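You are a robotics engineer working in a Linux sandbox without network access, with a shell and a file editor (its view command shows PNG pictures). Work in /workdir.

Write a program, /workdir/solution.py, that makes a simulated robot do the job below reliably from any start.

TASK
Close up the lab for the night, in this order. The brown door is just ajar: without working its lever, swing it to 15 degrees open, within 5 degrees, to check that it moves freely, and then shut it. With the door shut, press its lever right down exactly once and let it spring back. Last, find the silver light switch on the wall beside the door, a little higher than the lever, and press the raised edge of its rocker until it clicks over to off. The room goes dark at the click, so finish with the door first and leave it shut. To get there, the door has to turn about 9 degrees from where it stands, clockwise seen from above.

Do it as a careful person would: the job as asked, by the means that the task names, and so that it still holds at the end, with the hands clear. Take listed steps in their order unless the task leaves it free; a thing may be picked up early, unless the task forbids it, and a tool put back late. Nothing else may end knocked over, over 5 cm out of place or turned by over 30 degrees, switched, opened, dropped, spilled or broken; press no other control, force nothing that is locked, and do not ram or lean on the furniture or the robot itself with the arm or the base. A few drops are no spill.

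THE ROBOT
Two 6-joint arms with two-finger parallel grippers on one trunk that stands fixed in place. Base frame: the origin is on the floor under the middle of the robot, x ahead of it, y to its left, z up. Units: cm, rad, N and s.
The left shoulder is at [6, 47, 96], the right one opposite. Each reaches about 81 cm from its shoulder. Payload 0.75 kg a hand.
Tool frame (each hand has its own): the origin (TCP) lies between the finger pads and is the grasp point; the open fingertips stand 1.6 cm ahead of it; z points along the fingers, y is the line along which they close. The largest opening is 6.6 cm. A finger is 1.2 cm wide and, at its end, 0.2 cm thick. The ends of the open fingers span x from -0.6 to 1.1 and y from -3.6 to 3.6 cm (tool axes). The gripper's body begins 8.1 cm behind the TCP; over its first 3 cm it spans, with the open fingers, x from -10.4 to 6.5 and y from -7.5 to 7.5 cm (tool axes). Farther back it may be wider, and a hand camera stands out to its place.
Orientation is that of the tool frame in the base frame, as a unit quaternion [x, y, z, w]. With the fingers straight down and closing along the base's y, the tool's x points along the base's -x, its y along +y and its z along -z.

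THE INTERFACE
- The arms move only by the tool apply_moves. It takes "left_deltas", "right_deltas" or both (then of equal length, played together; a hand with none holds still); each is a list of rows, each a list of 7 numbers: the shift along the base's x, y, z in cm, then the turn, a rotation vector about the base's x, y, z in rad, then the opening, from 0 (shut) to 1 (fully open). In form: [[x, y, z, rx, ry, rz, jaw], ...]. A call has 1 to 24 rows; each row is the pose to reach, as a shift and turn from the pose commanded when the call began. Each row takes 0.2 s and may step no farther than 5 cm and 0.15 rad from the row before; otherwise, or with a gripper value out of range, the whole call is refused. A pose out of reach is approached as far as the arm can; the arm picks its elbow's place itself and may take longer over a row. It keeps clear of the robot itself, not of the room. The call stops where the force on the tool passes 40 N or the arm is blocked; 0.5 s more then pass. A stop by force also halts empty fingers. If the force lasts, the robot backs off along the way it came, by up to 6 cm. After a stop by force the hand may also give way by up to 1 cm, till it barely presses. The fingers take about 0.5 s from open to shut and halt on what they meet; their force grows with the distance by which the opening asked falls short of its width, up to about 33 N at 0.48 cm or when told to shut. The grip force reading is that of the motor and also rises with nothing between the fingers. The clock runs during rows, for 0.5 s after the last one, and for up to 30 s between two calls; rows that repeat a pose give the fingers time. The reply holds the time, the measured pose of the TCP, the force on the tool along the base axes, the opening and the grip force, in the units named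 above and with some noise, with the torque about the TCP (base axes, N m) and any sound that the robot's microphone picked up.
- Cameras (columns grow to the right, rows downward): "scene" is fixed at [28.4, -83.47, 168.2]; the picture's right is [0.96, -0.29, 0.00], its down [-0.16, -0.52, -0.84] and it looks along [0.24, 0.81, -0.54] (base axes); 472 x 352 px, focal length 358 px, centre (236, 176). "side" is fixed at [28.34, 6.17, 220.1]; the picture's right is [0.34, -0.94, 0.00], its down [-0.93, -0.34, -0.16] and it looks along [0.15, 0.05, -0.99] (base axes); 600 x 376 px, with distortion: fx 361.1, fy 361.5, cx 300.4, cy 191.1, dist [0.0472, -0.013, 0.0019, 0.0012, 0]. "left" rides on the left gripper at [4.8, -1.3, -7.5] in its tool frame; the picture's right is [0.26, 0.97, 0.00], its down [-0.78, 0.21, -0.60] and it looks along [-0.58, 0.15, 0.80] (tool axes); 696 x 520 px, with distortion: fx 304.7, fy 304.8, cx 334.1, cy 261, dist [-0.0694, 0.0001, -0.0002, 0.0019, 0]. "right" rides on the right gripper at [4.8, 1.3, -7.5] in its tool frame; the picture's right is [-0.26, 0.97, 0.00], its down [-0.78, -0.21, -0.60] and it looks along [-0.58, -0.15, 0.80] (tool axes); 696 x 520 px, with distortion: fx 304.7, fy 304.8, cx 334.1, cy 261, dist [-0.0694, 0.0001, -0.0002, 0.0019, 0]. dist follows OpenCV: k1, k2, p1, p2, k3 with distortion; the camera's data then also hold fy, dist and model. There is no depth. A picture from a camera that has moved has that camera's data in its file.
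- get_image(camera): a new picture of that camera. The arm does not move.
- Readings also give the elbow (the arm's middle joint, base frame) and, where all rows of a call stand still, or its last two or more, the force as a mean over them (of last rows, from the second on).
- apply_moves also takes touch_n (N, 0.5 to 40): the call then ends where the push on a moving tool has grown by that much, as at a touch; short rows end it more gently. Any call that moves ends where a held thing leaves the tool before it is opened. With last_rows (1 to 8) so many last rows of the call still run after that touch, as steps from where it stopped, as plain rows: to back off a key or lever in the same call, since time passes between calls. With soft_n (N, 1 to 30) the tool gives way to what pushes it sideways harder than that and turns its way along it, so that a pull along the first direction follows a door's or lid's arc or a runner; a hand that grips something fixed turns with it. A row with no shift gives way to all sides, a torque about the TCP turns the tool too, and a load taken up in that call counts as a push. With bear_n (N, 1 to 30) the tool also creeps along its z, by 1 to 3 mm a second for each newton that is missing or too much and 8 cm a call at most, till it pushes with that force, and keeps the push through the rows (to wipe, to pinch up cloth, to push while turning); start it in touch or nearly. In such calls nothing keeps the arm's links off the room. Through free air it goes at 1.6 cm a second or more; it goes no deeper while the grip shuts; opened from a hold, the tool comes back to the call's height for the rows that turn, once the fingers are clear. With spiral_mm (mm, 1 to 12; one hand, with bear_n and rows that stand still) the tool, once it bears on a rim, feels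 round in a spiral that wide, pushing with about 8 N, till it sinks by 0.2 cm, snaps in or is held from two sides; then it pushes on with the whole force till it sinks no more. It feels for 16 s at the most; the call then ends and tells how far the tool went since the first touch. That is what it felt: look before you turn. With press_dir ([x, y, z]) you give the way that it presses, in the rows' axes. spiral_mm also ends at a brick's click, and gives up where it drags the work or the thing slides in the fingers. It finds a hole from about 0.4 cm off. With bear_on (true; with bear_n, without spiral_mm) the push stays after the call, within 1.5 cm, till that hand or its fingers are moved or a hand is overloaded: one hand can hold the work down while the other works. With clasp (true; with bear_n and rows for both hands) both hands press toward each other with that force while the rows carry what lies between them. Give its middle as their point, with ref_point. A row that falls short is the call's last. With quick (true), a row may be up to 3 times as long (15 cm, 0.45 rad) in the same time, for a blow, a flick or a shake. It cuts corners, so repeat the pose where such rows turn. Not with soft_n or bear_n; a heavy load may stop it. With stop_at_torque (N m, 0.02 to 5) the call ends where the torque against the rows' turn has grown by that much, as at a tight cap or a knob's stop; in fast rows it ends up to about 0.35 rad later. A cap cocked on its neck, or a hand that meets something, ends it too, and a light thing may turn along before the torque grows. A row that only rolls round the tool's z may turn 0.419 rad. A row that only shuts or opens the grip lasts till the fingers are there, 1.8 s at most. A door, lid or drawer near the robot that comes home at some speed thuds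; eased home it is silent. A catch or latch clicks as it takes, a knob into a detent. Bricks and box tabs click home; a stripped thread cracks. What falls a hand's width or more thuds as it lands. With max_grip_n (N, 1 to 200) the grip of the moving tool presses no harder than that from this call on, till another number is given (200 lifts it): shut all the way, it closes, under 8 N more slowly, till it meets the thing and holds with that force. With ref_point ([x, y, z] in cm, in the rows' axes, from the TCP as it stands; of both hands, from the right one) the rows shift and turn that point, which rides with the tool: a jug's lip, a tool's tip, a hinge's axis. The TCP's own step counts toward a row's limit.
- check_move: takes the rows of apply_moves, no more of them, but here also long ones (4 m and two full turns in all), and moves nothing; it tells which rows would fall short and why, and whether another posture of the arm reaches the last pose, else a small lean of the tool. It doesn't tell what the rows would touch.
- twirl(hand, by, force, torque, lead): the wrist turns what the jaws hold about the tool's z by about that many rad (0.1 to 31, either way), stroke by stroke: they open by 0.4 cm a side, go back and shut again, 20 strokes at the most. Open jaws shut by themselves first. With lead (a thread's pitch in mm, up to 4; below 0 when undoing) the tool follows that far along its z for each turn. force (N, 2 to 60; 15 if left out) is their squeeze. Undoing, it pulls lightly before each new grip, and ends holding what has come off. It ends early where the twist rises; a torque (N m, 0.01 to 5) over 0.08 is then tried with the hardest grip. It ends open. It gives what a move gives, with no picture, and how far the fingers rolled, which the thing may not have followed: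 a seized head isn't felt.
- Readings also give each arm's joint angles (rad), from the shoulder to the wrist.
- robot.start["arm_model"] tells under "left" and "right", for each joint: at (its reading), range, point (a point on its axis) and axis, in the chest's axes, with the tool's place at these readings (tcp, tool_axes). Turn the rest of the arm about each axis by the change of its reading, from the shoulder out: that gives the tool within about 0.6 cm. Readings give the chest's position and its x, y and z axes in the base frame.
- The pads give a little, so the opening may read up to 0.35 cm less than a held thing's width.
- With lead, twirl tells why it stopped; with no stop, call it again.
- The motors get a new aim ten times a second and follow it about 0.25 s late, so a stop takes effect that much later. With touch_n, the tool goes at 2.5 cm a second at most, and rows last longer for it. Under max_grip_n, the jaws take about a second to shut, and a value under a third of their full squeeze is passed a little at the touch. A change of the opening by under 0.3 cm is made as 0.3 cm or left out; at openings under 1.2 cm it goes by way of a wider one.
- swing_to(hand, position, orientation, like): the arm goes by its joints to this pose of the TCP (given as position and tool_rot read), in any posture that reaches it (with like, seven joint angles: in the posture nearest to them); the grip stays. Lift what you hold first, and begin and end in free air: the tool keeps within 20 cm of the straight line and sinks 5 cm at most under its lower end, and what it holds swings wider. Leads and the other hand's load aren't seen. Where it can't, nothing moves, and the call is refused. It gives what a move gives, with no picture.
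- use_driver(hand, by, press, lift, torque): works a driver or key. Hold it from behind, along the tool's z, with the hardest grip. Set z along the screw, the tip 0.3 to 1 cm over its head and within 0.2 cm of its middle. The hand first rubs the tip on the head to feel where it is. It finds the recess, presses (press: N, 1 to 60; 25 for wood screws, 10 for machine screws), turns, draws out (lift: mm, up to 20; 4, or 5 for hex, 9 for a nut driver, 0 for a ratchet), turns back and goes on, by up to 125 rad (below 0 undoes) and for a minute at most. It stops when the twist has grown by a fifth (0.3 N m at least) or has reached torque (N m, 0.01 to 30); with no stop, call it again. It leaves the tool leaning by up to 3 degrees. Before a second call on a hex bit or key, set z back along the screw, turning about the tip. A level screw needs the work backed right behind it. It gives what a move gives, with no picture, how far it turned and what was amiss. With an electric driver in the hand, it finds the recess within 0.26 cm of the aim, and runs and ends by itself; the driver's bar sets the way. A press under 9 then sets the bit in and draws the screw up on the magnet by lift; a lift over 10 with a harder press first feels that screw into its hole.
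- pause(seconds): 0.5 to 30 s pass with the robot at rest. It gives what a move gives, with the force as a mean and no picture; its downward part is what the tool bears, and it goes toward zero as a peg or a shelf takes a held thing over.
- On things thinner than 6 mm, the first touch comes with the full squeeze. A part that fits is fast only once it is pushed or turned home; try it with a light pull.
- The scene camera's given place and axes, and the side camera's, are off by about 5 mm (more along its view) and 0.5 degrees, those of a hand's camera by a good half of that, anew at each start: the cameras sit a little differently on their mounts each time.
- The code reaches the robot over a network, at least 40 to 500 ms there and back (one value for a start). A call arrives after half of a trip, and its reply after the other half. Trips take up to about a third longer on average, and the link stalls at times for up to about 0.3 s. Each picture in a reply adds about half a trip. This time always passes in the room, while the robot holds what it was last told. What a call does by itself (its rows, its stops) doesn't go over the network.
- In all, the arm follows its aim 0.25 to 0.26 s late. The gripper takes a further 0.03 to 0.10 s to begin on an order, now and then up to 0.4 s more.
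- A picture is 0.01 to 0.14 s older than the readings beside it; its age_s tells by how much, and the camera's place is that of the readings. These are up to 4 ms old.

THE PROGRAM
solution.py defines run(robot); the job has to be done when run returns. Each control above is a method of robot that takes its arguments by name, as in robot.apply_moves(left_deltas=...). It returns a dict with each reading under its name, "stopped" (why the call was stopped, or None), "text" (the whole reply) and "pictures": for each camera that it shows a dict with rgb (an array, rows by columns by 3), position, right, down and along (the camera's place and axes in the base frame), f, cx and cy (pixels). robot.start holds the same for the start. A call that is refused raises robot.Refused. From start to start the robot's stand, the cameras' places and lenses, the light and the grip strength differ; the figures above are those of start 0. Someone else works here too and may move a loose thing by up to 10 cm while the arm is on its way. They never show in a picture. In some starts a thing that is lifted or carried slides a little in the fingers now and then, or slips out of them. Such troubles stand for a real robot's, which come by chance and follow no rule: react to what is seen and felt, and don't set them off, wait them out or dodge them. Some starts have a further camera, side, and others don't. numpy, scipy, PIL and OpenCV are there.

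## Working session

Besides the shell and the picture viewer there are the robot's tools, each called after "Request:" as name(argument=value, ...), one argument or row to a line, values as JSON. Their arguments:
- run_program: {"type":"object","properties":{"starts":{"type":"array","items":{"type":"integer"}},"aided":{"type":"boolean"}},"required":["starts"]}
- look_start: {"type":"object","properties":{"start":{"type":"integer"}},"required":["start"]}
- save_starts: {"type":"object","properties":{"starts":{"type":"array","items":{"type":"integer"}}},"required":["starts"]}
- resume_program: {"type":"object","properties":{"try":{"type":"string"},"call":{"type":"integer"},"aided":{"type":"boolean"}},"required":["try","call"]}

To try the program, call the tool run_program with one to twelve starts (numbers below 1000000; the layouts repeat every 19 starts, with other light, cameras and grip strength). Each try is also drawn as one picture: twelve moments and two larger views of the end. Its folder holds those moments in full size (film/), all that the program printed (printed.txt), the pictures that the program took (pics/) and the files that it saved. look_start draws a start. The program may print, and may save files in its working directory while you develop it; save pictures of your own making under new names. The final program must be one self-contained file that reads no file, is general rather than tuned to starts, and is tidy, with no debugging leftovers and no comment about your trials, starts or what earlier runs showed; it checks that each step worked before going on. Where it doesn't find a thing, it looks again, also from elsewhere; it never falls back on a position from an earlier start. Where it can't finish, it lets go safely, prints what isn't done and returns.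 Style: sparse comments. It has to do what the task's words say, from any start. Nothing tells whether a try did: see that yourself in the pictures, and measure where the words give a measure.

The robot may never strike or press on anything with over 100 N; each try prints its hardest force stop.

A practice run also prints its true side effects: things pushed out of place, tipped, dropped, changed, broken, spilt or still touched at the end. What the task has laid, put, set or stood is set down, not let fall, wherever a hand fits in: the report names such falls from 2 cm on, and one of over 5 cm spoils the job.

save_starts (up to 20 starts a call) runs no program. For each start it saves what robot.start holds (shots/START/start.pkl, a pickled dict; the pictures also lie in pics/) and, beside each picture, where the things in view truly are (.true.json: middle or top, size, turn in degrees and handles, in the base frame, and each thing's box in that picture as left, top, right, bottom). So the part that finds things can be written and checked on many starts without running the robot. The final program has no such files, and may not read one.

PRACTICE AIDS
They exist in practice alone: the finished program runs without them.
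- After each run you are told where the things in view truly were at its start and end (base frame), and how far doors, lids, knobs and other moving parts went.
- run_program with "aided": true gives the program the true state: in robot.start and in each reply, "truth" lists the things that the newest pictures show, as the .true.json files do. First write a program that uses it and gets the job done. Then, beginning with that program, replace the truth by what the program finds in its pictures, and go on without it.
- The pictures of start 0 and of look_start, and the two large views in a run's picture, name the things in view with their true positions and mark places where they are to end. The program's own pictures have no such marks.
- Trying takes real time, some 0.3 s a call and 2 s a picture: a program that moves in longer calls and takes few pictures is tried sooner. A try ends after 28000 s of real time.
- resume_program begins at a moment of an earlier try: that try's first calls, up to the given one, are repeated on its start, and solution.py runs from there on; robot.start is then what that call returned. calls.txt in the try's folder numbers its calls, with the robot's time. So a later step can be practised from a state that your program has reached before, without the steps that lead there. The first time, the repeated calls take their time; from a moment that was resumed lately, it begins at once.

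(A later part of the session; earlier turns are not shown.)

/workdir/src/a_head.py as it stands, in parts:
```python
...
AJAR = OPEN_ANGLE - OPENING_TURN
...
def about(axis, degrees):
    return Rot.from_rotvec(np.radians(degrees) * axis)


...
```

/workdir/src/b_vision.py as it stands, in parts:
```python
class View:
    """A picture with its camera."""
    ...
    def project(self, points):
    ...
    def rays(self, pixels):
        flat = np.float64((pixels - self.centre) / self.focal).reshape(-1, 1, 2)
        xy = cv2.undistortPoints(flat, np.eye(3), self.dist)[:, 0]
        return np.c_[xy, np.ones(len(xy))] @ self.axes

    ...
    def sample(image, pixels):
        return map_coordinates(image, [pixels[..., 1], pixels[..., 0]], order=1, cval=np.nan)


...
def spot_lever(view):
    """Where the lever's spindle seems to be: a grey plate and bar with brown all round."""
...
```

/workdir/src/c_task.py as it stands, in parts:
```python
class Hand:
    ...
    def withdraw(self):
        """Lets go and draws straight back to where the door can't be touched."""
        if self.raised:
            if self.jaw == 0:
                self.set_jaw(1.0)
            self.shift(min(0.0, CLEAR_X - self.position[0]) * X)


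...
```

```bash
cd /workdir && cat runs/016_start101/pics/007_right.json; echo; cat > scratch/t12.py <<'E'
import json,time,resource,sys,tracemalloc
exec(open('src/a_head.py').read());exec(open('src/b_vision.py').read())
def load(f):
    d=json.load(open(f[:-4]+'.json'));d['rgb']=cv2.imread(f)[...,::-1];return d
if __name__=='__main__':
  tracemalloc.start()
  for f in sys.argv[1:]:
    v=View(load(f));t=time.time();tracemalloc.reset_peak();r=spot_lever(v)
    print(f,r,round(time.time()-t,2),'s peak MB',tracemalloc.get_traced_memory()[1]>>20,'rss',resource.getrusage(0).ru_maxrss>>10)
E
python scratch/t12.py runs/016_start101/pics/00[047]_right.png runs/016_start202/pics/0[0-3]*_right.png; dmesg 2>/dev/null | tail -5; ulimit -a | grep -i -E "mem|cpu"
```

```text
{"position": [39.37, -49.26, 100.76], "right": [0.0317, 0.2559, -0.9662], "down": [-0.5491, 0.8121, 0.1972], "along": [0.8352, 0.5244, 0.1662], "f": 304.7, "cx": 334.1, "cy": 261.0, "fy": 304.8, "dist": [-0.0694, 0.0001, -0.0002, 0.0019, 0], "model": "radial", "age_s": 0.104}
runs/016_start101/pics/000_right.png [ 69.83518074 -47.63987338 101.39500248] 1.15 s peak MB 321 rss 430
runs/016_start101/pics/004_right.png [ 67.43927294 -45.49696374 103.19865588] 1.64 s peak MB 536 rss 628
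runs/016_start101/pics/007_right.png [ 68.05610708 -45.90187605 103.42041736] 2.63 s peak MB 844 rss 969
runs/016_start202/pics/000_right.png [ 62.9942494  -49.1120032  102.39979068] 0.43 s peak MB 188 rss 969
runs/016_start202/pics/004_right.png None 0.9 s peak MB 328 rss 969
runs/016_start202/pics/007_right.png [ 68.40246208 -54.6540935  102.94354723] 1.02 s peak MB 345 rss 969
runs/016_start202/pics/010_right.png [ 68.41967386 -54.41340937 102.3796853 ] 2.02 s peak MB 676 rss 969
runs/016_start202/pics/012_right.png [ 68.18238066 -54.28456209 102.41759511] 2.38 s peak MB 796 rss 969
runs/016_start202/pics/015_right.png [ 68.59942362 -54.05083976 102.36920102] 2.55 s peak MB 900 rss 1023
runs/016_start202/pics/025_right.png [ 57.5538527  -52.22846185 101.97873313] 1.61 s peak MB 621 rss 1023
runs/016_start202/pics/038_right.png [ 75.99499588 -54.5237592  102.58582803] 2.28 s peak MB 823 rss 1023
max locked memory           (kbytes, -l) 8192
max memory size             (kbytes, -m) unlimited
cpu time                   (seconds, -t) unlimited
virtual memory              (kbytes, -v) unlimited
```

View /workdir/runs/016_start101/pics/007_right.png

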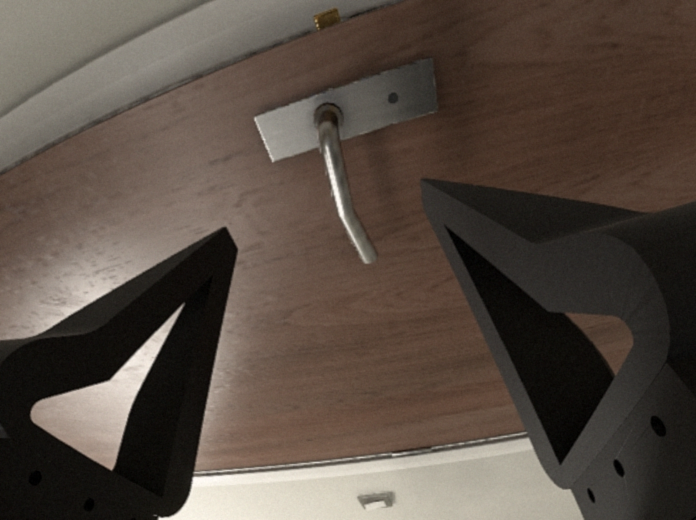

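```bash
cd /workdir && ls . src scratch runs && cat mk.sh && wc -l src/*.py && cat src/a_head.py && cat src/b_vision.py
```

```text
.:
mk.sh
pics
runs
scratch
shots
solution.py
src
start0

runs:
002_start0
003_start0
004_start0
005_start0
006_start0
007_start0
008_start0
009_start0
010_start1
010_start11
010_start13
010_start14
010_start15
010_start2
010_start3
010_start5
010_start8
010_start9
011_start1
012_start1
012_start11
012_start13
012_start15
012_start3
012_start5
012_start8
012_start9
013_start15
014_start0
014_start1
014_start13
014_start3
014_start5
014_start9
015_start0
015_start1
015_start13
015_start15
015_start3
015_start9
016_start101
016_start202
016_start303
016_start404
016_start505
016_start606
016_start707
016_start808

scratch:
ba.py
c.png
c2.png
crop.py
doordata.pkl
e1.py
e2.py
e3.py
e4.py
e5.py
e6.py
lib.py
m_left.png
m_right.png
m_scene.png
m_side.png
mont.py
s1.png
sheet.png
sheet.py
t1.py
t10.py
t11.py
t12.py
t2.py
t3.py
t4.py
t5.py
t6.py
t7.py
t8.py
t9.py
tr.py

src:
a_head.py
b_vision.py
c_task.py
z_debug.py
z_shut.py
#!/bin/bash
cd /workdir; cat src/a_head.py src/b_vision.py src/c_task.py $1 > solution.py; python -m py_compile solution.py && rm -rf __pycache__
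   44 src/a_head.py
  255 src/b_vision.py
  247 src/c_task.py
   34 src/z_debug.py
   35 src/z_shut.py
  615 total
"""Close up the lab: try the door, shut it, press its lever once, switch the light off."""
from itertools import chain

import cv2
import numpy as np
from scipy.ndimage import map_coordinates, uniform_filter
from scipy.spatial.transform import Rotation as Rot

# The job, in degrees.
OPEN_ANGLE, OPENING_TURN = 15.0, 9.0
AJAR = OPEN_ANGLE - OPENING_TURN

# The fittings, in cm. Their axes: x into the door or wall, y to the left, z up; the origin
# is where the lever's spindle leaves the door's face, or the middle of the switch plate's face.
PLATE_HALF_WIDTH, PLATE_BOTTOM, PLATE_TOP = 2.1, -9.45, 5.8
BAR = np.array([[-6.15, 2.3, 0.0], [-6.25, 6.3, 0.0], [-5.8, 11.0, -0.75]])
BAR_RADIUS = 0.7
LATCH_STROKE = 1.5  # degrees of the door, from meeting the strike to shut
LEVER_STROKE = 40.0
SWITCH_HALF, ROCKER_HALF_WIDTH, ROCKER_HALF_HEIGHT, ROCKER_PROUD = 4.0, 2.13, 2.67, 0.67

# The hand, in cm.
FINGERTIP, PUSH_REACH = 1.6, 1.2
UPPER_PAD = np.array([0, -1.7, 2.9])  # its edge toward the spindle, from the TCP, jaws open
X, Y, Z = np.eye(3)


class Trouble(Exception):
    """A step could not be done."""


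def about(axis, degrees):
    return Rot.from_rotvec(np.radians(degrees) * axis)


def facing(pitch=0.0, roll=0.0):
    """Tool orientation with the fingers along x, tipped up by pitch and rolled about them."""
    return about(Y, -pitch) * about(X, roll) * Rot.from_matrix([[0, 0, 1], [0, 1, 0], [-1, 0, 0]])


DOOR_ROLL, CLEAR_X = -90, 42.0
DOOR_TOOL, SWITCH_TOOL = facing(roll=DOOR_ROLL), facing(pitch=10)


class View:
    """A picture with its camera."""

    def __init__(self, picture):
        self.log = np.log(cv2.GaussianBlur(np.float32(picture["rgb"]), (0, 0), 0.8) + 8)
        self.grey = self.log.mean(axis=2)
        self.brown = self.log @ np.float32([1, -1.4, 0.4])
        self.place = np.array(picture["position"], float)
        self.axes = np.array([picture[k] for k in ("right", "down", "along")], float)
        self.focal = np.array([picture["f"], picture.get("fy", picture["f"])], float)
        self.centre = np.array([picture["cx"], picture["cy"]], float)
        self.dist = np.array(picture.get("dist", np.zeros(5)), float)

    def project(self, points):
        c = (points - self.place) @ self.axes.T
        depth = np.maximum(c[..., 2], 1e-3)
        x, y = c[..., 0] / depth, c[..., 1] / depth
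        r2 = np.minimum(x * x + y * y, 3.0)
        k1, k2, p1, p2, k3 = self.dist
        gain = 1 + r2 * (k1 + r2 * (k2 + r2 * k3)) + 2 * (p1 * y + p2 * x) * (r2 < 3.0)
        return np.stack([x * gain + p2 * r2, y * gain + p1 * r2], -1) * self.focal + self.centre

    def rays(self, pixels):
        flat = np.float64((pixels - self.centre) / self.focal).reshape(-1, 1, 2)
        xy = cv2.undistortPoints(flat, np.eye(3), self.dist)[:, 0]
        return np.c_[xy, np.ones(len(xy))] @ self.axes

    @staticmethod
    def sample(image, pixels):
        return map_coordinates(image, [pixels[..., 1], pixels[..., 0]], order=1, cval=np.nan)


def edge(a, b, across, count):
    """Rows of (point, direction along, direction across) on a straight edge."""
    a, b = np.array(a, float), np.array(b, float)
    points = a + np.linspace(0, 1, count)[:, None] * (b - a)
    along = (b - a) / np.linalg.norm(b - a)
    return np.stack([points, np.tile(along, (count, 1)), np.tile(across, (count, 1))], 1)


def rectangle(half_width, low, high, count, depth=(0.0, 0.0), margin=0.4):
    """The edges of an upright rectangle; depth is the x of its lower and upper end."""
    sides = [edge([depth[0], s * half_width, low + margin],
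                  [depth[1], s * half_width, high - margin], s * Y, count[0]) for s in (-1, 1)]
    ends = [edge([x, margin - half_width, z], [x, half_width - margin, z], s * Z, count[1])
            for s, x, z in ((-1, depth[0], low), (1, depth[1], high))]
    return sides + ends


def spot_lever(view):
    """Where the lever's spindle seems to be: a grey plate and bar with brown all round."""
    w, low, high = PLATE_HALF_WIDTH, PLATE_BOTTOM, PLATE_TOP
    heights = np.linspace(low + 0.7, high - 0.7, 7)
    grey = [[[0, s * (w - 0.7), z] for s in (-1, 1) for z in heights],
            [BAR[0] + t * (BAR[1] - BAR[0]) for t in (0.2, 0.6, 1.0)]]
    wood = [[[0, s * (w + 0.9), z] for z in heights if abs(z) > 2] for s in (-1, 1)]
    wood += [[[0, y, z] for y in (-1, 0, 1)] for z in (low - 0.9, high + 0.9)]
    brown = cv2.GaussianBlur(view.brown, (0, 0), 1.2)
    brown = np.clip((brown - np.percentile(brown, 92)) / 0.13 + 1.4, 0, 1)
    hollow = cv2.morphologyEx(brown, cv2.MORPH_BLACKHAT, np.ones((101, 101), np.uint8))
    pixels = 3.0 * np.argwhere(hollow[::3, ::3] > 0.4)[:, ::-1]
    if not len(pixels):
        return None
    yaw = about(Z, -AJAR)
    depths = 8 * 1.04 ** np.arange(85)
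    places = (view.place + view.rays(pixels)[:, None] * depths[:, None]).reshape(-1, 3)
    places -= yaw.apply([0, 0, (low + high) / 2])
    places = places[np.all((places > [45, -95, 65]) & (places < [95, 20, 140]), axis=1)]
    if not len(places):
        return None

    def level(part):
        pixels = view.project(places[:, None] + yaw.apply(part))
        return view.sample(brown, pixels).mean(axis=1)

    plate, bar = map(level, grey)
    around = np.array([level(part) for part in wood])
    score = np.nan_to_num((around.min(axis=0) + around.mean(axis=0)) / 2 - 0.8 * plate - 0.2 * bar)
    if score.max() < 0.5:
        return None
    return np.median(places[score > score.max() - 0.04], axis=0)


def spot_switch(view, corner, yaw, width, height):
    """Where a square plate seems to be on a bare stretch of wall, given by its lower right corner."""
    cell = 0.25
    z, y = np.mgrid[0:height:cell, 0:width:cell]
    wall = corner + y[..., None] * about(Z, yaw).apply(Y) + z[..., None] * Z
    grey = view.sample(view.grey, view.project(wall))
    unseen = np.isnan(grey)
    dz, dy = (np.nan_to_num(np.tanh(np.abs(g) / 0.03)) for g in np.gradient(grey))

    def box(image, tall, wide, up=0.0, left=0.0):
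        mean = uniform_filter(image, (round(tall / cell) | 1, round(wide / cell) | 1))
        return np.roll(mean, (-round(up / cell), -round(left / cell)), (0, 1))

    sides = np.array([box(dy, 7, 1.5, left=s * SWITCH_HALF) for s in (-1, 1)]
                     + [box(dz, 1.5, 7, up=s * SWITCH_HALF) for s in (-1, 1)])
    busy = np.maximum(dy, dz)
    ring = (box(busy, 19, 19) * 19 ** 2 - box(busy, 14, 14) * 14 ** 2) / (19 ** 2 - 14 ** 2)
    score = (sides.min(axis=0) + sides.mean(axis=0)) / 2 - 1.5 * ring
    score[uniform_filter(np.float32(unseen), round(9 / cell), mode="constant", cval=1) > 0.01] = -1
    best = np.unravel_index(np.argmax(score), score.shape)
    return wall[best] if score[best] > 0.15 else None


class Tracker:
    """Fits a thing's edges in hand pictures, together with the error of the hand's readings.

    state: origin (0:3), yaw (3), the hand's lasting tilt (4:7), one measure of the thing (7);
    then, anew for each picture, the hand's further tilt (8:11) and shift (11:14), and the rest.
    """
    searches = ()

    def __init__(self, origin, yaw, spread, measure, rest):
        self.state = np.r_[origin, yaw, np.zeros(3), measure[0], np.zeros(6 + len(rest))]
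        self.passing = np.r_[[0.5] * 3, [0.2] * 3, rest]
        self.cov = np.diag(np.r_[spread, 4.0, [4.0] * 3, measure[1], self.passing] ** 2)

    def pose(self, state):
        return state[:3], about(Z, state[3])

    @staticmethod
    def tilt(state):
        return Rot.from_rotvec(np.radians(state[4:7] + state[8:11]))

    def seeming(self, state, points, tcp):
        """Where the thing's points seem to lie, going by the readings."""
        origin, axes = self.pose(state)
        shifted = origin + axes.apply(points) - state[11:14]
        return tcp + self.tilt(state).apply(shifted - tcp, inverse=True)

    def target(self, point, tool, state=None):
        """The readings at which the hand is at this point and orientation of the thing."""
        state = self.state if state is None else state
        origin, axes = self.pose(state)
        return origin + axes.apply(point) - state[11:14], self.tilt(state).inv() * axes * tool

    def local(self, tcp):
        origin, axes = self.pose(self.state)
        return axes.apply(tcp + self.state[11:14] - origin, inverse=True)

    def update(self, view, tcp, seen_at, rest):
        """Takes in a picture that shows the origin about at seen_at; tells if the edges fit."""
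        prior = np.r_[self.state[:8], np.zeros(6), rest]
        cov = np.diag(np.r_[np.zeros(8), self.passing] ** 2)
        cov[:8, :8] = self.cov[:8, :8]
        firmness = np.linalg.inv(cov)
        state = prior.copy()
        state[11:14] = self.tilt(state).apply(self.seeming(state, np.zeros(3), tcp) - seen_at)

        def pixels(s, shift=(0.0, 0.0)):
            rows = np.concatenate(self.edges(s))
            points = rows[:, 0] + shift[0] * rows[:, 1] + shift[1] * rows[:, 2]
            return view.project(self.seeming(s, points, tcp))

        for reach in self.searches:
            at = pixels(state)
            along = pixels(state, (0.1, 0)) - at
            normal = along[:, ::-1] * [1, -1] / (np.linalg.norm(along, axis=1)[:, None] + 1e-9)
            normal *= np.sign(np.sum(normal * (pixels(state, (0, 0.1)) - at), axis=1))[:, None]
            steps = np.arange(-reach, reach + 0.1, 0.5)
            line = at[:, None] + steps[:, None] * normal[:, None]
            contrast = np.nan_to_num(self.contrast(view, line, normal[:, None]))
            found = at + steps[contrast.argmax(axis=1)][:, None] * normal
            clear = contrast.max(axis=1) > 1

            def misses(s):
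                return np.sum((pixels(s) - found) * normal, axis=1)

            for _ in range(3):
                miss = misses(state)
                slope = np.array([misses(state + d) - miss for d in 0.01 * np.eye(len(state))]).T / 0.01
                weight = clear / (1 + (miss / max(1.2, reach / 3)) ** 2) / 1.5 ** 2
                information = firmness + slope.T @ (weight[:, None] * slope)
                state = state - np.linalg.solve(
                    information, slope.T @ (weight * miss) + firmness @ (state - prior))
        fits = clear & (np.abs(misses(state)) < 2)
        parts = np.split(fits, np.cumsum([len(e) for e in self.edges(state)])[:-1])
        if fits.mean() < 0.6 or min(part.mean() for part in parts[:5]) < 0.3:
            return False
        self.state, self.cov = state, np.linalg.inv(information)
        self.quality = [part.mean() for part in parts]
        return True


class Door(Tracker):
    """Its measure is the way from spindle to hinge; the rest is its turn and the lever's."""
    searches = (30, 20, 10, 5, 3)

    def __init__(self, spindle):
        super().__init__(spindle, -AJAR, [5, 5, 5], (75, 10), [0.01, 15])

    radius = property(lambda self: self.state[7])
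    turn = property(lambda self: self.state[14])
    lever = property(lambda self: self.state[15])

    def pose(self, state):
        axes = about(Z, state[3] - state[14])
        hinge = state[:3] + about(Z, state[3]).apply(state[7] * Y)
        return hinge - axes.apply(state[7] * Y), axes

    def turned(self, turn):
        return np.r_[self.state[:14], turn, 0.0]

    def edges(self, state):
        parts = rectangle(PLATE_HALF_WIDTH, PLATE_BOTTOM, PLATE_TOP, (24, 8))
        parts[1] = parts[1][np.abs(parts[1][:, 0, 2]) > 1.8]
        bar = np.concatenate([edge(a + s * BAR_RADIUS * Z, b + s * BAR_RADIUS * Z, s * Z, 6)
                              for a, b in zip(BAR, BAR[1:]) for s in (-1, 1)])
        hinge_side = edge([0, state[7], -22], [0, state[7], 22], -Y, 16)
        return parts + [bar @ about(X, state[15]).as_matrix(), hinge_side]

    @staticmethod
    def contrast(view, pixels, normal):
        outside, inside = (view.sample(view.brown, pixels + s * normal) for s in (1.5, -1.5))
        return (outside - inside) / 0.035

    def see(self, view, tcp):
        places = (spot_lever(view), self.seeming(self.state, np.zeros(3), tcp))
        seen = any(self.update(view, tcp, place, [self.turn, lever])
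                   for place in places if place is not None for lever in (0, 14, 28))
        if seen:
            self.passing[6] = 4.0  # the first picture defines turn 0
        return seen


class Switch(Tracker):
    """Its measure is how much farther the rocker's upper end stands out than its middle."""
    searches = (8, 6, 4, 3)

    def __init__(self, middle, yaw):
        super().__init__(middle, yaw, [2, 4, 4], (0, 0.4), [])

    lean = property(lambda self: self.state[7])

    def edges(self, state):
        depth = (-ROCKER_PROUD + state[7], -ROCKER_PROUD - state[7])
        rocker = rectangle(ROCKER_HALF_WIDTH, -ROCKER_HALF_HEIGHT, ROCKER_HALF_HEIGHT,
                           (8, 8), depth, 0.2)
        plate = rectangle(SWITCH_HALF, -SWITCH_HALF, SWITCH_HALF, (14, 14))
        return plate + [np.concatenate(rocker)]

    @staticmethod
    def contrast(view, pixels, normal):
        outside, inside = (np.exp(view.sample(view.grey, pixels + s * normal)) for s in (1, -1))
        drop = (inside - outside) / (0.02 * max(50, np.exp(np.median(view.grey))))
        return np.maximum(drop, -0.5 * drop)

    def see(self, view, tcp):
        expected = self.seeming(self.state, np.zeros(3), tcp)
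        corner = expected - about(Z, self.state[3]).apply([0, 18, 18])
        places = (spot_switch(view, corner, self.state[3], 36, 36), expected)
        return any(self.update(view, tcp, place, []) for place in places if place is not None)
```

```bash
cd /workdir && cat src/c_task.py && cat src/z_debug.py
```

```text
class Hand:
    """One arm with its gripper and camera, and its latest readings."""

    def __init__(self, robot, side):
        self.robot, self.side, self.reply = robot, side, robot.start
        self.jaw, self.raised = 1.0, False

    def reading(self, name):
        return np.array(self.reply[f"{self.side}_{name}"], float)

    position = property(lambda self: self.reading("position"))
    orientation = property(lambda self: Rot.from_quat(self.reading("tool_rot")))

    def look(self):
        return View(self.robot.get_image(camera=self.side)["pictures"][self.side])

    def play(self, rows, **options):
        """Runs rows of shift and turn; tells whether the call was stopped."""
        rows = [[*map(float, row), self.jaw] for row in rows]
        self.reply = self.robot.apply_moves(**{f"{self.side}_deltas": rows}, **options)
        return bool(self.reply["stopped"])

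    def shift(self, way, turn=(0, 0, 0), step=2.5, **options):
        count = np.ceil(max(np.linalg.norm(way) / step, np.linalg.norm(turn) / 0.1))
        count = int(np.clip(count, 1, 24))
        return self.play([np.r_[way, turn] * (k + 1) / count for k in range(count)], **options)

    def goto(self, position, orientation, step=2.5):
        for _ in range(3):
            self.shift(position - self.position,
                       (orientation * self.orientation.inv()).as_rotvec(), step)
            if np.linalg.norm(position - self.position) < 3:
                return
        raise Trouble(f"the {self.side} hand can't get to {np.round(position)}")

    def set_jaw(self, jaw):
        self.jaw = jaw
        self.play(np.zeros((4, 6)))

    def face_forward(self, roll):
        """Swings from fingers down to fingers level, by the joints: the wrist passes straight."""
        place = self.position + [12, 0, -8]
        posture = [0.0, -0.3, 0.0, 2.4, 0.0, -0.5, float(np.radians(roll))]
        self.reply = self.robot.swing_to(hand=self.side, position=place.tolist(), like=posture,
                                         orientation=facing(roll=roll).as_quat().tolist())
        self.raised = True

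    def withdraw(self):
        """Lets go and draws straight back to where the door can't be touched."""
        if self.raised:
            if self.jaw == 0:
                self.set_jaw(1.0)
            self.shift(min(0.0, CLEAR_X - self.position[0]) * X)


def inspect(hand, thing, point, tool):
    """Measures the thing from this point in front of it, or else from farther back."""
    for aside in ([0, 0, 0], [-3, -2, -1], [-6, 2, 2], [-9, -4, -3]):
        hand.goto(*thing.target(np.add(point, aside), tool))
        if thing.see(hand.look(), hand.position):
            return
    raise Trouble(f"lost sight of the {type(thing).__name__.lower()}")


def fixed_views(robot):
    cameras = [camera for camera in ("scene", "side") if camera in robot.start["pictures"]]
    return (View(robot.get_image(camera=camera)["pictures"][camera]) for camera in cameras)


def viewpoints(hand, hints, offset):
    """Places to search from: in front of what other pictures show, then all round."""
    here = hand.position
    yield from (np.r_[here[0], hint[1:] + offset] for hint in hints if hint is not None)
    yield from (here + [0, y, z] for z in (-4, -14, 6) for y in (0, -12, 12))


def find_door(hand):
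    views = chain([View(hand.robot.start["pictures"][hand.side])], fixed_views(hand.robot))
    hand.face_forward(DOOR_ROLL)
    for place in viewpoints(hand, map(spot_lever, views), [0, 0]):
        hand.goto(place, DOOR_TOOL)
        view = hand.look()
        spindle = spot_lever(view)
        if spindle is not None:
            door = Door(spindle)
            if door.see(view, hand.position):
                return door
    raise Trouble("the door's lever was not found")


def open_door(hand, door):
    """Pulls the door along its arc by the root of the lever, where a pull can't turn it."""
    tool = facing(roll=DOOR_ROLL + 2)
    grip = np.array([BAR[0, 0], 1.6, 0.2])
    inspect(hand, door, [-20, 0, 0], tool)
    for _ in range(4):
        inspect(hand, door, [-16, 0, 0], tool)
        inspect(hand, door, [-12.5, 0.5, 0], tool)
        for gap in (3, 0):
            hand.goto(*door.target(grip - gap * X, tool), step=1.5)
        hand.set_jaw(0.0)
        if BAR_RADIUS < hand.reading("gripper_width") < 3.5 * BAR_RADIUS:
            turns = np.linspace(door.turn, OPENING_TURN + 0.5, 25)
            arc = np.array([door.target(grip, tool, door.turned(turn))[0] for turn in turns])
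            hand.play(np.c_[arc - arc[0], np.outer(np.radians(turns[0] - turns), Z)][1:])
            door.state = door.turned(OPENING_TURN)
        hand.set_jaw(1.0)
        hand.shift(hand.orientation.apply(-6 * Z), step=1.5)
        inspect(hand, door, [-15, 0, 0], tool)
        if abs(door.turn - OPENING_TURN) < 2.5:
            return
    raise Trouble(f"the door stands at {AJAR + door.turn:.0f} degrees")


def push_door(hand, door):
    """Pushes the leaf above the lever up to the strike, feels that, and presses the latch home."""
    def pose(turn, gap=0.0):
        return door.target([-PUSH_REACH - gap, 0, PLATE_TOP + 4.5], DOOR_TOOL, door.turned(turn))

    ahead = door.pose(door.turned(-AJAR))[1].apply(X)
    resisting = min(door.turn, LATCH_STROKE - AJAR)
    hand.jaw = 0.05
    for gap in (12, 6, 3):
        hand.goto(*pose(door.turn, gap))
    hand.goto(*pose(resisting, 1.0), step=0.75)
    hand.shift(2 * ahead, step=0.08, touch_n=7)
    felt = hand.position @ ahead + np.radians(resisting + AJAR) * door.radius
    home = min(felt, pose(-AJAR)[0] @ ahead + 0.5)

    def way_left():
        return max(0.0, home - hand.position @ ahead)

    # The latch's bevel gives only to a brisk push; the last bit is eased home.
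    for _ in range(3):
        if way_left() > 1.0:
            hand.shift((way_left() + 0.5) * ahead)
    hand.shift((way_left() + 1.0) * ahead, step=0.1)
    door.state = door.turned(-AJAR)
    hand.shift(-12 * ahead)
    hand.jaw = 1.0


def shut_door(hand, door):
    """Pushes till the door is home and the lever is level, which it is only with the latch out."""
    pushes = 0
    while door.turn > LATCH_STROKE / 2 - AJAR or abs(door.lever) > 5:
        if pushes == 6:
            raise Trouble("the latch does not take")
        push_door(hand, door)
        inspect(hand, door, [-15, 0, 0], DOOR_TOOL)
        pushes += 1


def press_lever(hand, door):
    """Bears on the bar with the upper finger till the lever meets its stop, then lets it up."""
    def angle():
        _, y, z = door.local(hand.position) + UPPER_PAD
        return np.degrees(np.arctan2(-z, y) + np.arcsin(min(1, BAR_RADIUS / np.hypot(y, z))))

    around = np.array([BAR[1, 0] + 0.3, 7.2, 0.0])
    for gap in (10, 6, 3, 0):
        hand.goto(*door.target(around - gap * X, DOOR_TOOL), step=1.5)
    ahead = door.pose(door.state)[1].apply(X)
    down = 0.04 * ahead - Z  # leaning in keeps the unlatched door home
    hand.shift(3 * down, step=0.6)
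    angles, unloaded = [angle()], hand.reading("ft_force")[2]
    for _ in range(14):
        blocked = hand.shift(0.9 * down, step=0.45) or hand.reading("ft_force")[2] > unloaded + 20
        angles.append(angle())
        at_stop = angles[-1] > LEVER_STROKE - 10 and (blocked or np.ptp(angles[-3:]) < 3)
        if at_stop or blocked or angles[-1] > LEVER_STROKE + 15:
            break
    for _ in range(5):
        below = -door.local(hand.position)[2]
        if below > 1.2:
            hand.shift((below - 0.5) * Z, step=1.0)
    hand.shift(-7 * ahead, step=1.5)
    inspect(hand, door, [-15, 0, 0], DOOR_TOOL)
    shut_door(hand, door)
    if not at_stop:
        raise Trouble("the lever's stop was not felt")


def find_switch(hand, door):
    """Searches the wall beyond the hinge, which lies in the plane of the shut door."""
    spindle, axes = door.pose(door.state)
    yaw = door.state[3] - door.turn

    def spot(view):
        return spot_switch(view, spindle + axes.apply([-1.5, door.radius, -5]), yaw, 70, 50)

    hand.face_forward(0)
    for place in viewpoints(hand, map(spot, fixed_views(hand.robot)), [0, -10]):
        hand.goto(place, SWITCH_TOOL)
        view = hand.look()
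        middle = spot(view)
        if middle is not None:
            switch = Switch(middle, yaw)
            if switch.see(view, hand.position):
                return switch
    raise Trouble("the light switch was not found")


def switch_off(hand, switch):
    """Presses the rocker's raised end with the shut fingertips till the room is dark."""
    raised_end = None
    for attempt in range(4):
        for point in ([-21, 0, -6], [-14, 0, -2.5], [-9.5, 0, -0.5]):
            inspect(hand, switch, point, SWITCH_TOOL)
        if abs(switch.lean) > 0.1:
            if raised_end == -np.sign(switch.lean):
                return
            raised_end = np.sign(switch.lean)
            lit = np.median(hand.look().grey)
            tip = [-ROCKER_PROUD, 0, 0.3 + 1.7 * raised_end] - SWITCH_TOOL.apply(FINGERTIP * Z)
            ahead = switch.pose(switch.state)[1].apply(X)
            hand.set_jaw(0.03)
            for gap in (5.5, 3.5, 1.6):
                hand.goto(*switch.target(tip - gap * X, SWITCH_TOOL), step=1.0)
            for _ in range(2):
                if hand.shift(1.5 * ahead, step=0.08, touch_n=8 + 4 * attempt):
                    break
            hand.shift(-7 * ahead)
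            hand.set_jaw(1.0)
            if np.median(hand.look().grey) < lit - 1:
                return
        switch = Switch(switch.state[:3], switch.state[3])
    raise Trouble("the rocker does not click over")


def run(robot):
    right, left = Hand(robot, "right"), Hand(robot, "left")
    to_do = ["swing the door open", "shut the door", "press the lever", "switch the light off"]
    try:
        door = find_door(right)
        for step in (open_door, shut_door, press_lever):
            step(right, door)
            to_do.pop(0)
        right.withdraw()
        switch_off(left, find_switch(left, door))
        left.withdraw()
        print("Done.")
    except (Trouble, robot.Refused) as trouble:
        print(f"Stopped, as {trouble}. Not done: {', '.join(to_do)}.")
        right.withdraw()
        left.withdraw()


# ---- debug wrapper
import sys, pickle
np.set_printoptions(precision=2, suppress=True, linewidth=200)
_run, _out, _things, _pics = run, [], {}, []
def _log(*a): _out.append(' '.join(str(x) for x in a))
def _who():
    f = sys._getframe(2)
    while f and f.f_code.co_name in ('play','shift','goto','set_jaw','look','call','inspect','<genexpr>'): f = f.f_back
    return f"{f.f_code.co_name}:{f.f_lineno}"
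class _Proxy:
    def __init__(s, r): s._r = r; s.start = r.start; s.Refused = r.Refused; s.n = 0
    def __getattr__(s, name):
        def call(**kw):
            r = getattr(s._r, name)(**kw); s.n += 1
            if name != 'get_image':
                side = kw.get('hand') or ('left' if 'left_deltas' in kw else 'right')
                p = np.array(r[side+'_position']); t = _things.get(side)
                _log(s.n, _who(), 't%.1f' % r['time_s'], 'p', p, 'loc', t.local(p) if t else '', 'F', np.array(r[side+'_ft_force']).round(), 'w', r[side+'_gripper_width'], 'q6', r[side+'_joint angles'][5],
                     'STOP ' + str(r['stopped'])[:40] if r['stopped'] else '', r.get('heard', ''), [x.get('now') for x in r.get('truth', []) if isinstance(x, dict)] or '')
            return r
        return call
def _wrap(cls, side):
    see = cls.see
    def f(self, view, tcp):
        ok = see(self, view, tcp); _things[side] = self; x = self.state
        _log('  see', cls.__name__, ok, 'o', x[:3], 'yaw %.1f' % x[3], 'tilt', x[4:7], x[8:11], 'sh', x[11:14], 'm %.2f' % x[7], x[14:], np.array(getattr(self, 'quality', [])).round(1))
        return ok
    cls.see = f
_wrap(Door, 'right'); _wrap(Switch, 'left')
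def run(robot):
    try: _run(_Proxy(robot))
    finally: open('trace.txt', 'w').write('\n'.join(_out) + '\n')
```

```bash
cd /workdir && cat scratch/t4.py scratch/t12.py scratch/tr.py; ls runs/016_start101 runs/016_start101/pics; cat runs/016_start101/printed.txt; cat runs/016_start101/calls.txt
```

```text
import pickle,time,json,sys
exec(open('src/a_head.py').read());exec(open('src/b_vision.py').read())
np.set_printoptions(precision=2,suppress=True,linewidth=200)
for s in range(19):
    d=pickle.load(open(f'shots/{s}/start.pkl','rb'))
    T={t['name']:t for t in json.load(open(f'shots/{s}/pics/000_scene.true.json'))['things']}
    P=np.array(T['door lever']['pivot']);S=np.array(T['light switch rocker']['pivot'])
    o=[];t=time.time()
    for c in('right','scene','side','left'):
        r=spot_lever(View(d['pictures'][c]));o.append(None if r is None else (r-P).round(1).tolist())
    print(s,*o,round(time.time()-t,1))
import json,time,resource,sys,tracemalloc
exec(open('src/a_head.py').read());exec(open('src/b_vision.py').read())
def load(f):
    d=json.load(open(f[:-4]+'.json'));d['rgb']=cv2.imread(f)[...,::-1];return d
if __name__=='__main__':
  tracemalloc.start()
  for f in sys.argv[1:]:
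    v=View(load(f));t=time.time();tracemalloc.reset_peak();r=spot_lever(v)
    print(f,r,round(time.time()-t,2),'s peak MB',tracemalloc.get_traced_memory()[1]>>20,'rss',resource.getrusage(0).ru_maxrss>>10)
import sys,re,glob
pat=sys.argv[2]
for f in sorted(glob.glob(f'runs/{sys.argv[1]}*/trace.txt')):
    print('==',f.split('/')[1])
    for l in open(f):
        if re.search(pat,l):
            l=re.sub(r' +',' ',l.rstrip());l=re.sub(r'STOP stopped in row (\d+) \(\w+ hand\): the forc?e? ?',r'STOP\1 ',l);l=re.sub(r' q6 \S+','',l)
            l=re.sub(r' o \[.*? sh ',' sh ',l)
            print(l)
runs/016_start101:
calls.txt
film
film.png
pics
printed.txt
solution.py

runs/016_start101/pics:
000_left.json
000_left.png
000_right.json
000_right.png
000_scene.json
000_scene.png
000_side.json
000_side.png
004_right.json
004_right.png
007_right.json
007_right.png
1 3.8 s swing_to
2 6.3 s apply_moves
3 6.6 s get_image
4 11.5 s apply_moves
5 11.8 s get_image
```

```bash
cd /workdir && python scratch/tr.py 016 'False|STOP' | cut -c1-260
```

```text
== 016_start202
25 push_door:426 t48.8 p [ 71.92 -53.89 112.06] loc [14.41 1.47 9.91] F [ 2. -0. 3.] w 0.31 STOP4 
26 push_door:436 t49.8 p [ 72.89 -53.82 110.48] loc [15.33 1.78 8.33] F [22. -1. -1.] w 0.31 STOP1 click, thud
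67 switch_off:521 t115.1 p [ 71.92 43.86 120.04] loc [-2.08 -0.27 1.7 ] F [-6. -1. -0.] w 0.14 STOP5 click
== 016_start303
22 push_door:426 t48.9 p [ 72.41 -51.15 111.82] loc [13.97 1.59 9.97] F [-3. -1. 0.] w 0.29 STOP4 
23 push_door:436 t49.8 p [ 73.44 -51.09 110.18] loc [14.96 1.89 8.33] F [22. -0. -2.] w 0.32 STOP1 click, thud
65 switch_off:521 t112.4 p [ 70.95 44.45 120.88] loc [-2.21 0.15 1.63] F [-2. 1. 1.] w 0.18 STOP4 
== 016_start404
22 push_door:426 t58.6 p [ 72.33 -54.01 111.6 ] loc [14.95 1.79 9.98] F [-3. -1. -0.] w 0.29 STOP11 
23 push_door:436 t59.9 p [ 73.25 -53.99 110.03] loc [15.83 2.05 8.41] F [22. -1. -1.] w 0.29 STOP1 click, thud
24 push_door:437 t65.0 p [ 74.22 -54.13 112.29] loc [16.8 2.16 10.67] F [-6. 0. 0.] w 0.26 STOP20 
65 switch_off:521 t141.8 p [ 71.69 45.55 120.5 ] loc [-2.19 -0.06 1.69] F [0. 0. 1.] w 0.12 STOP5 click
== 016_start505
22 push_door:426 t46.7 p [ 71.95 -52.33 112.04] loc [14.97 1.6 9.98] F [-0. -1. 2.] w 0.36 STOP11 
23 push_door:436 t47.7 p [ 72.89 -52.28 110.32] loc [15.87 1.88 8.26] F [23. -2. -0.] w 0.4 STOP1 click, thud
64 switch_off:521 t111.5 p [ 71.42 44.27 121.17] loc [-2.43 -0.12 1.66] F [-4. -0. 1.] w 0.2 STOP19 click
== 016_start606
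22 push_door:426 t52.5 p [ 71.56 -54.85 111.75] loc [14.25 1.34 10.02] F [-0. -2. 2.] w 0.32 STOP7 
23 push_door:436 t53.6 p [ 72.57 -54.74 110.16] loc [15.2 1.7 8.43] F [21. -2. -2.] w 0.31 STOP1 click, thud
63 switch_off:521 t118.0 p [ 71.97 45.08 120.29] loc [-2.65 -0.08 1.66] F [2. 2. 1.] w 0.26 STOP16 click
== 016_start707
22 push_door:426 t43.3 p [ 71.98 -57.73 112.16] loc [14.86 1.45 10. ] F [ 0. -1. 2.] w 0.31 STOP7 
23 push_door:436 t44.2 p [ 73.03 -57.68 110.56] loc [15.87 1.76 8.4 ] F [24. -3. -2.] w 0.31 STOP1 click, thud
62 switch_off:521 t99.1 p [ 71.98 38.97 120.83] loc [-2.56 -0.01 1.68] F [-1. -1. 2.] w 0.12 STOP18 click
== 016_start808
22 push_door:426 t54.1 p [ 72.25 -52.5 111.59] loc [14.82 1.58 9.93] F [-0. -0. 2.] w 0.27 STOP12 
23 push_door:436 t55.1 p [ 73.3 -52.53 110.01] loc [15.84 1.8 8.35] F [21. -2. -1.] w 0.27 STOP1 click, thud
63 switch_off:521 t116.4 p [ 71.67 42.22 120.9 ] loc [-2.39 -0.06 1.7 ] F [4. 0. 3.] w 0.22 STOP19 click
```

```bash
cd /workdir && cp src/b_vision.py scratch/b_vision_old.py && python - <<'E'
s=open('src/b_vision.py').read()
a=s.index("    pixels = 3.0 * np.argwhere(hollow")
b=s.index("def spot_switch")
new='''    yaw = about(Z, -AJAR)

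    def level(places, part):
        return view.sample(brown, view.project(places[:, None] + yaw.apply(part))).mean(axis=1)

    found = [np.zeros((1, 4))]
    for depth in 8 * 1.04 ** np.arange(85):
        stride = max(3, int(0.35 * view.focal[0] / depth))
        pixels = stride * np.argwhere(hollow[::stride, ::stride] > 0.4)[:, ::-1]
        if not len(pixels):
            continue
        places = view.place + depth * view.rays(pixels) - (low + high) / 2 * Z
        places = places[np.all((places > SEARCHED[0]) & (places < SEARCHED[1]), axis=1)]
        plate, bar = (level(places, part) for part in grey)
        around = np.array([level(places, part) for part in wood])
        score = (around.min(axis=0) + around.mean(axis=0)) / 2 - 0.8 * plate - 0.2 * bar
        found.append(np.c_[places, score][score > 0.4])
    places, score = np.hsplit(np.concatenate(found), [3])
    if score.max() < 0.5:
        return None
    return np.median(places[score[:, 0] > score.max() - 0.04], axis=0)


'''
s=s[:a]+new+s[b:]
open('src/b_vision.py','w').write(s)
h=open('src/a_head.py').read()
h=h.replace("X, Y, Z = np.eye(3)\n","X, Y, Z = np.eye(3)\nSEARCHED = np.array([[45, -95, 65], [95, 20, 140]])\n")
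open('src/a_head.py','w').write(h)
E
cat > scratch/t13.py <<'E'
import json,time,glob,sys,tracemalloc
exec(open('src/a_head.py').read());exec(open('scratch/b_vision_old.py').read());old=spot_lever
exec(open('src/b_vision.py').read())
np.set_printoptions(precision=2,suppress=True,linewidth=200)
def load(f):
    d=json.load(open(f[:-4]+'.json'));d['rgb']=cv2.imread(f)[...,::-1];return d
tracemalloc.start()
for f in sys.argv[1:]:
    v=View(load(f));t=time.time();a=old(v);t1=time.time();tracemalloc.reset_peak();b=spot_lever(v);t2=time.time()
    print(f[5:],a,None if b is None else (b if a is None else b-a),'%.1f %.1f s'%(t1-t,t2-t1),tracemalloc.get_traced_memory()[1]>>20,'MB')
E
python scratch/t13.py runs/016_start101/pics/*_right.png runs/016_start202/pics/*_right.png runs/016_start404/pics/*_right.png; python scratch/t4.py
```

```text
016_start101/pics/000_right.png [ 69.84 -47.64 101.4 ] [0. 0. 0.] 1.1 0.8 s 21 MB
016_start101/pics/004_right.png [ 67.44 -45.5  103.2 ] [0. 0. 0.] 1.5 1.1 s 26 MB
016_start101/pics/007_right.png [ 68.06 -45.9  103.42] [0.   0.04 0.09] 3.2 1.2 s 29 MB
016_start202/pics/000_right.png [ 62.99 -49.11 102.4 ] [0. 0. 0.] 0.6 0.6 s 16 MB
016_start202/pics/004_right.png None None 1.0 0.7 s 17 MB
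016_start202/pics/007_right.png [ 68.4  -54.65 102.94] [0. 0. 0.] 1.1 0.8 s 18 MB
016_start202/pics/010_right.png [ 68.42 -54.41 102.38] [ 0.06 -0.03  0.04] 2.3 1.0 s 24 MB
016_start202/pics/012_right.png [ 68.18 -54.28 102.42] [0.67 0.03 0.01] 2.7 1.3 s 26 MB
016_start202/pics/015_right.png [ 68.6  -54.05 102.37] [ 0.03 -0.02 -0.02] 3.3 1.2 s 29 MB
016_start202/pics/025_right.png [ 57.55 -52.23 101.98] [ 0.72 -0.02  0.04] 1.7 1.1 s 26 MB
016_start202/pics/038_right.png [ 75.99 -54.52 102.59] [0.37 0.02 0.01] 2.5 1.1 s 27 MB
016_start202/pics/062_right.png [ 76.21 -54.5  102.61] [-0.48 -0.04  0.08] 2.4 1.1 s 26 MB
016_start404/pics/000_right.png [ 66.46 -51.73 100.85] [0. 0. 0.] 1.3 0.9 s 24 MB
016_start404/pics/004_right.png [ 70.29 -54.76 101.54] [0. 0. 0.] 1.4 1.0 s 25 MB
016_start404/pics/007_right.png [ 67.53 -54.74 101.52] [-0.04  0.08 -0.02] 3.3 1.2 s 30 MB
016_start404/pics/009_right.png [ 67.77 -54.65 101.6 ] [0.01 0.01 0.01] 3.2 1.4 s 32 MB
016_start404/pics/012_right.png [ 67.54 -54.54 101.66] [ 0.06 -0.03 -0.06] 3.5 1.5 s 35 MB
016_start404/pics/024_right.png [ 58.18 -52.16 101.18] [ 0.47 -0.01 -0.05] 2.4 1.5 s 33 MB
016_start404/pics/037_right.png [ 75.41 -55.04 101.95] [-0.14 -0.03  0.07] 3.4 1.7 s 32 MB
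016_start404/pics/062_right.png [ 75.72 -55.13 101.77] [-0.    0.12 -0.01] 3.5 1.5 s 33 MB
0 [-4.4, -1.2, 0.4] None None None 0.7
1 [-0.1, -0.7, -1.5] [-7.7, -3.7, 11.4] None None 0.6
2 [2.0, 0.7, -0.1] [-0.5, 0.5, 1.2] None None 0.7
3 [0.2, -1.5, -0.7] None None None 1.1
4 [-0.0, 0.2, -0.5] [-3.4, -0.6, 4.8] None None 1.2
5 [-4.9, 1.6, 0.2] [-14.5, -4.2, 12.0] None None 1.0
6 [1.2, 0.4, -0.5] None None None 0.7
7 [0.4, 2.3, -0.5] [0.6, -0.6, -0.3] None None 1.3
8 [-1.6, 0.1, 0.8] [0.3, 0.5, -0.0] None None 1.1
9 [1.1, 2.1, 0.0] [-17.3, -1.4, 11.5] None None 0.8
10 [-2.1, 1.0, -0.9] [-7.1, -0.4, 3.9] None None 1.1
11 [-4.6, 1.9, 0.7] [-7.3, -3.0, 12.5] None None 0.6
12 [-3.6, 4.0, 0.3] [-10.5, 2.4, 15.9] None None 0.7
13 [-3.8, 3.0, -0.4] None None None 0.8
14 [-2.4, 0.4, -2.0] None None None 1.3
15 [-2.8, -4.8, -0.3] None None None 0.8
16 [0.6, -2.0, -0.5] [-5.1, 1.3, 8.3] None None 0.7
17 [-2.8, -0.2, 0.6] [-16.5, -5.0, 14.1] None None 0.8
18 [-5.3, 1.8, 0.3] [-2.2, 0.6, 2.8] None None 0.7
```

```bash
cd /workdir && python - <<'E'
s=open('src/b_vision.py').read()
s=s.replace("        self.quality = [part.mean() for part in parts]\n","")
open('src/b_vision.py','w').write(s)
h=open('src/a_head.py').read()
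h=h.replace("X, Y, Z = np.eye(3)\nSEARCHED = np.array([[45, -95, 65], [95, 20, 140]])\n","X, Y, Z = np.eye(3)\n")
h=h.replace('''# The hand, in cm.
FINGERTIP, PUSH_REACH = 1.6, 1.2
UPPER_PAD = np.array([0, -1.7, 2.9])  # its edge toward the spindle, from the TCP, jaws open
X, Y, Z = np.eye(3)
''','''# The hand, in cm from the TCP: the fingertips, where they begin to bear on the leaf, and the
# open upper pad's edge toward the spindle.
FINGERTIP, PUSH_REACH = 1.6, 1.2
UPPER_PAD = np.array([0, -1.7, 2.9])

# The base frame, in cm: the box that is searched for the lever, and an x clear of the door.
X, Y, Z = np.eye(3)
SEARCHED = np.array([[45, -95, 65], [95, 20, 140]])
CLEAR_X = 42.0
''')
h=h.replace("DOOR_ROLL, CLEAR_X = -90, 42.0\n","DOOR_ROLL = -90\n")
open('src/a_head.py','w').write(h)
c=open('src/c_task.py').read()
c=c.replace('''        print(f"Stopped, as {trouble}. Not done: {', '.join(to_do)}.")
        right.withdraw()
        left.withdraw()
''','''        print(f"Stopped, as {trouble}. Not done: {', '.join(to_do)}.")
        for hand in (right, left):
            with suppress(robot.Refused):
                hand.withdraw()
''')
open('src/c_task.py','w').write(c)
h=open('src/a_head.py').read()
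h=h.replace("from itertools import chain\n","from contextlib import suppress\nfrom itertools import chain\n")
open('src/a_head.py','w').write(h)
d=open('src/z_debug.py').read()
d=d.replace(", np.array(getattr(self, 'quality', [])).round(1))",")")
open('src/z_debug.py','w').write(d)
E
./mk.sh src/z_debug.py; sed -n 1,60p solution.py
```

```text
"""Close up the lab: try the door, shut it, press its lever once, switch the light off."""
from contextlib import suppress
from itertools import chain

import cv2
import numpy as np
from scipy.ndimage import map_coordinates, uniform_filter
from scipy.spatial.transform import Rotation as Rot

# The job, in degrees.
OPEN_ANGLE, OPENING_TURN = 15.0, 9.0
AJAR = OPEN_ANGLE - OPENING_TURN

# The fittings, in cm. Their axes: x into the door or wall, y to the left, z up; the origin
# is where the lever's spindle leaves the door's face, or the middle of the switch plate's face.
PLATE_HALF_WIDTH, PLATE_BOTTOM, PLATE_TOP = 2.1, -9.45, 5.8
BAR = np.array([[-6.15, 2.3, 0.0], [-6.25, 6.3, 0.0], [-5.8, 11.0, -0.75]])
BAR_RADIUS = 0.7
LATCH_STROKE = 1.5  # degrees of the door, from meeting the strike to shut
LEVER_STROKE = 40.0
SWITCH_HALF, ROCKER_HALF_WIDTH, ROCKER_HALF_HEIGHT, ROCKER_PROUD = 4.0, 2.13, 2.67, 0.67

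# The hand, in cm from the TCP: the fingertips, where they begin to bear on the leaf, and the
# open upper pad's edge toward the spindle.
FINGERTIP, PUSH_REACH = 1.6, 1.2
UPPER_PAD = np.array([0, -1.7, 2.9])

# The base frame, in cm: the box that is searched for the lever, and an x clear of the door.
X, Y, Z = np.eye(3)
SEARCHED = np.array([[45, -95, 65], [95, 20, 140]])
CLEAR_X = 42.0


class Trouble(Exception):
    """A step could not be done."""


def about(axis, degrees):
    return Rot.from_rotvec(np.radians(degrees) * axis)


def facing(pitch=0.0, roll=0.0):
    """Tool orientation with the fingers along x, tipped up by pitch and rolled about them."""
    return about(Y, -pitch) * about(X, roll) * Rot.from_matrix([[0, 0, 1], [0, 1, 0], [-1, 0, 0]])


DOOR_ROLL = -90
DOOR_TOOL, SWITCH_TOOL = facing(roll=DOOR_ROLL), facing(pitch=10)


class View:
    """A picture with its camera."""

    def __init__(self, picture):
        self.log = np.log(cv2.GaussianBlur(np.float32(picture["rgb"]), (0, 0), 0.8) + 8)
        self.grey = self.log.mean(axis=2)
        self.brown = self.log @ np.float32([1, -1.4, 0.4])
        self.place = np.array(picture["position"], float)
        self.axes = np.array([picture[k] for k in ("right", "down", "along")], float)
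        self.focal = np.array([picture["f"], picture.get("fy", picture["f"])], float)
```

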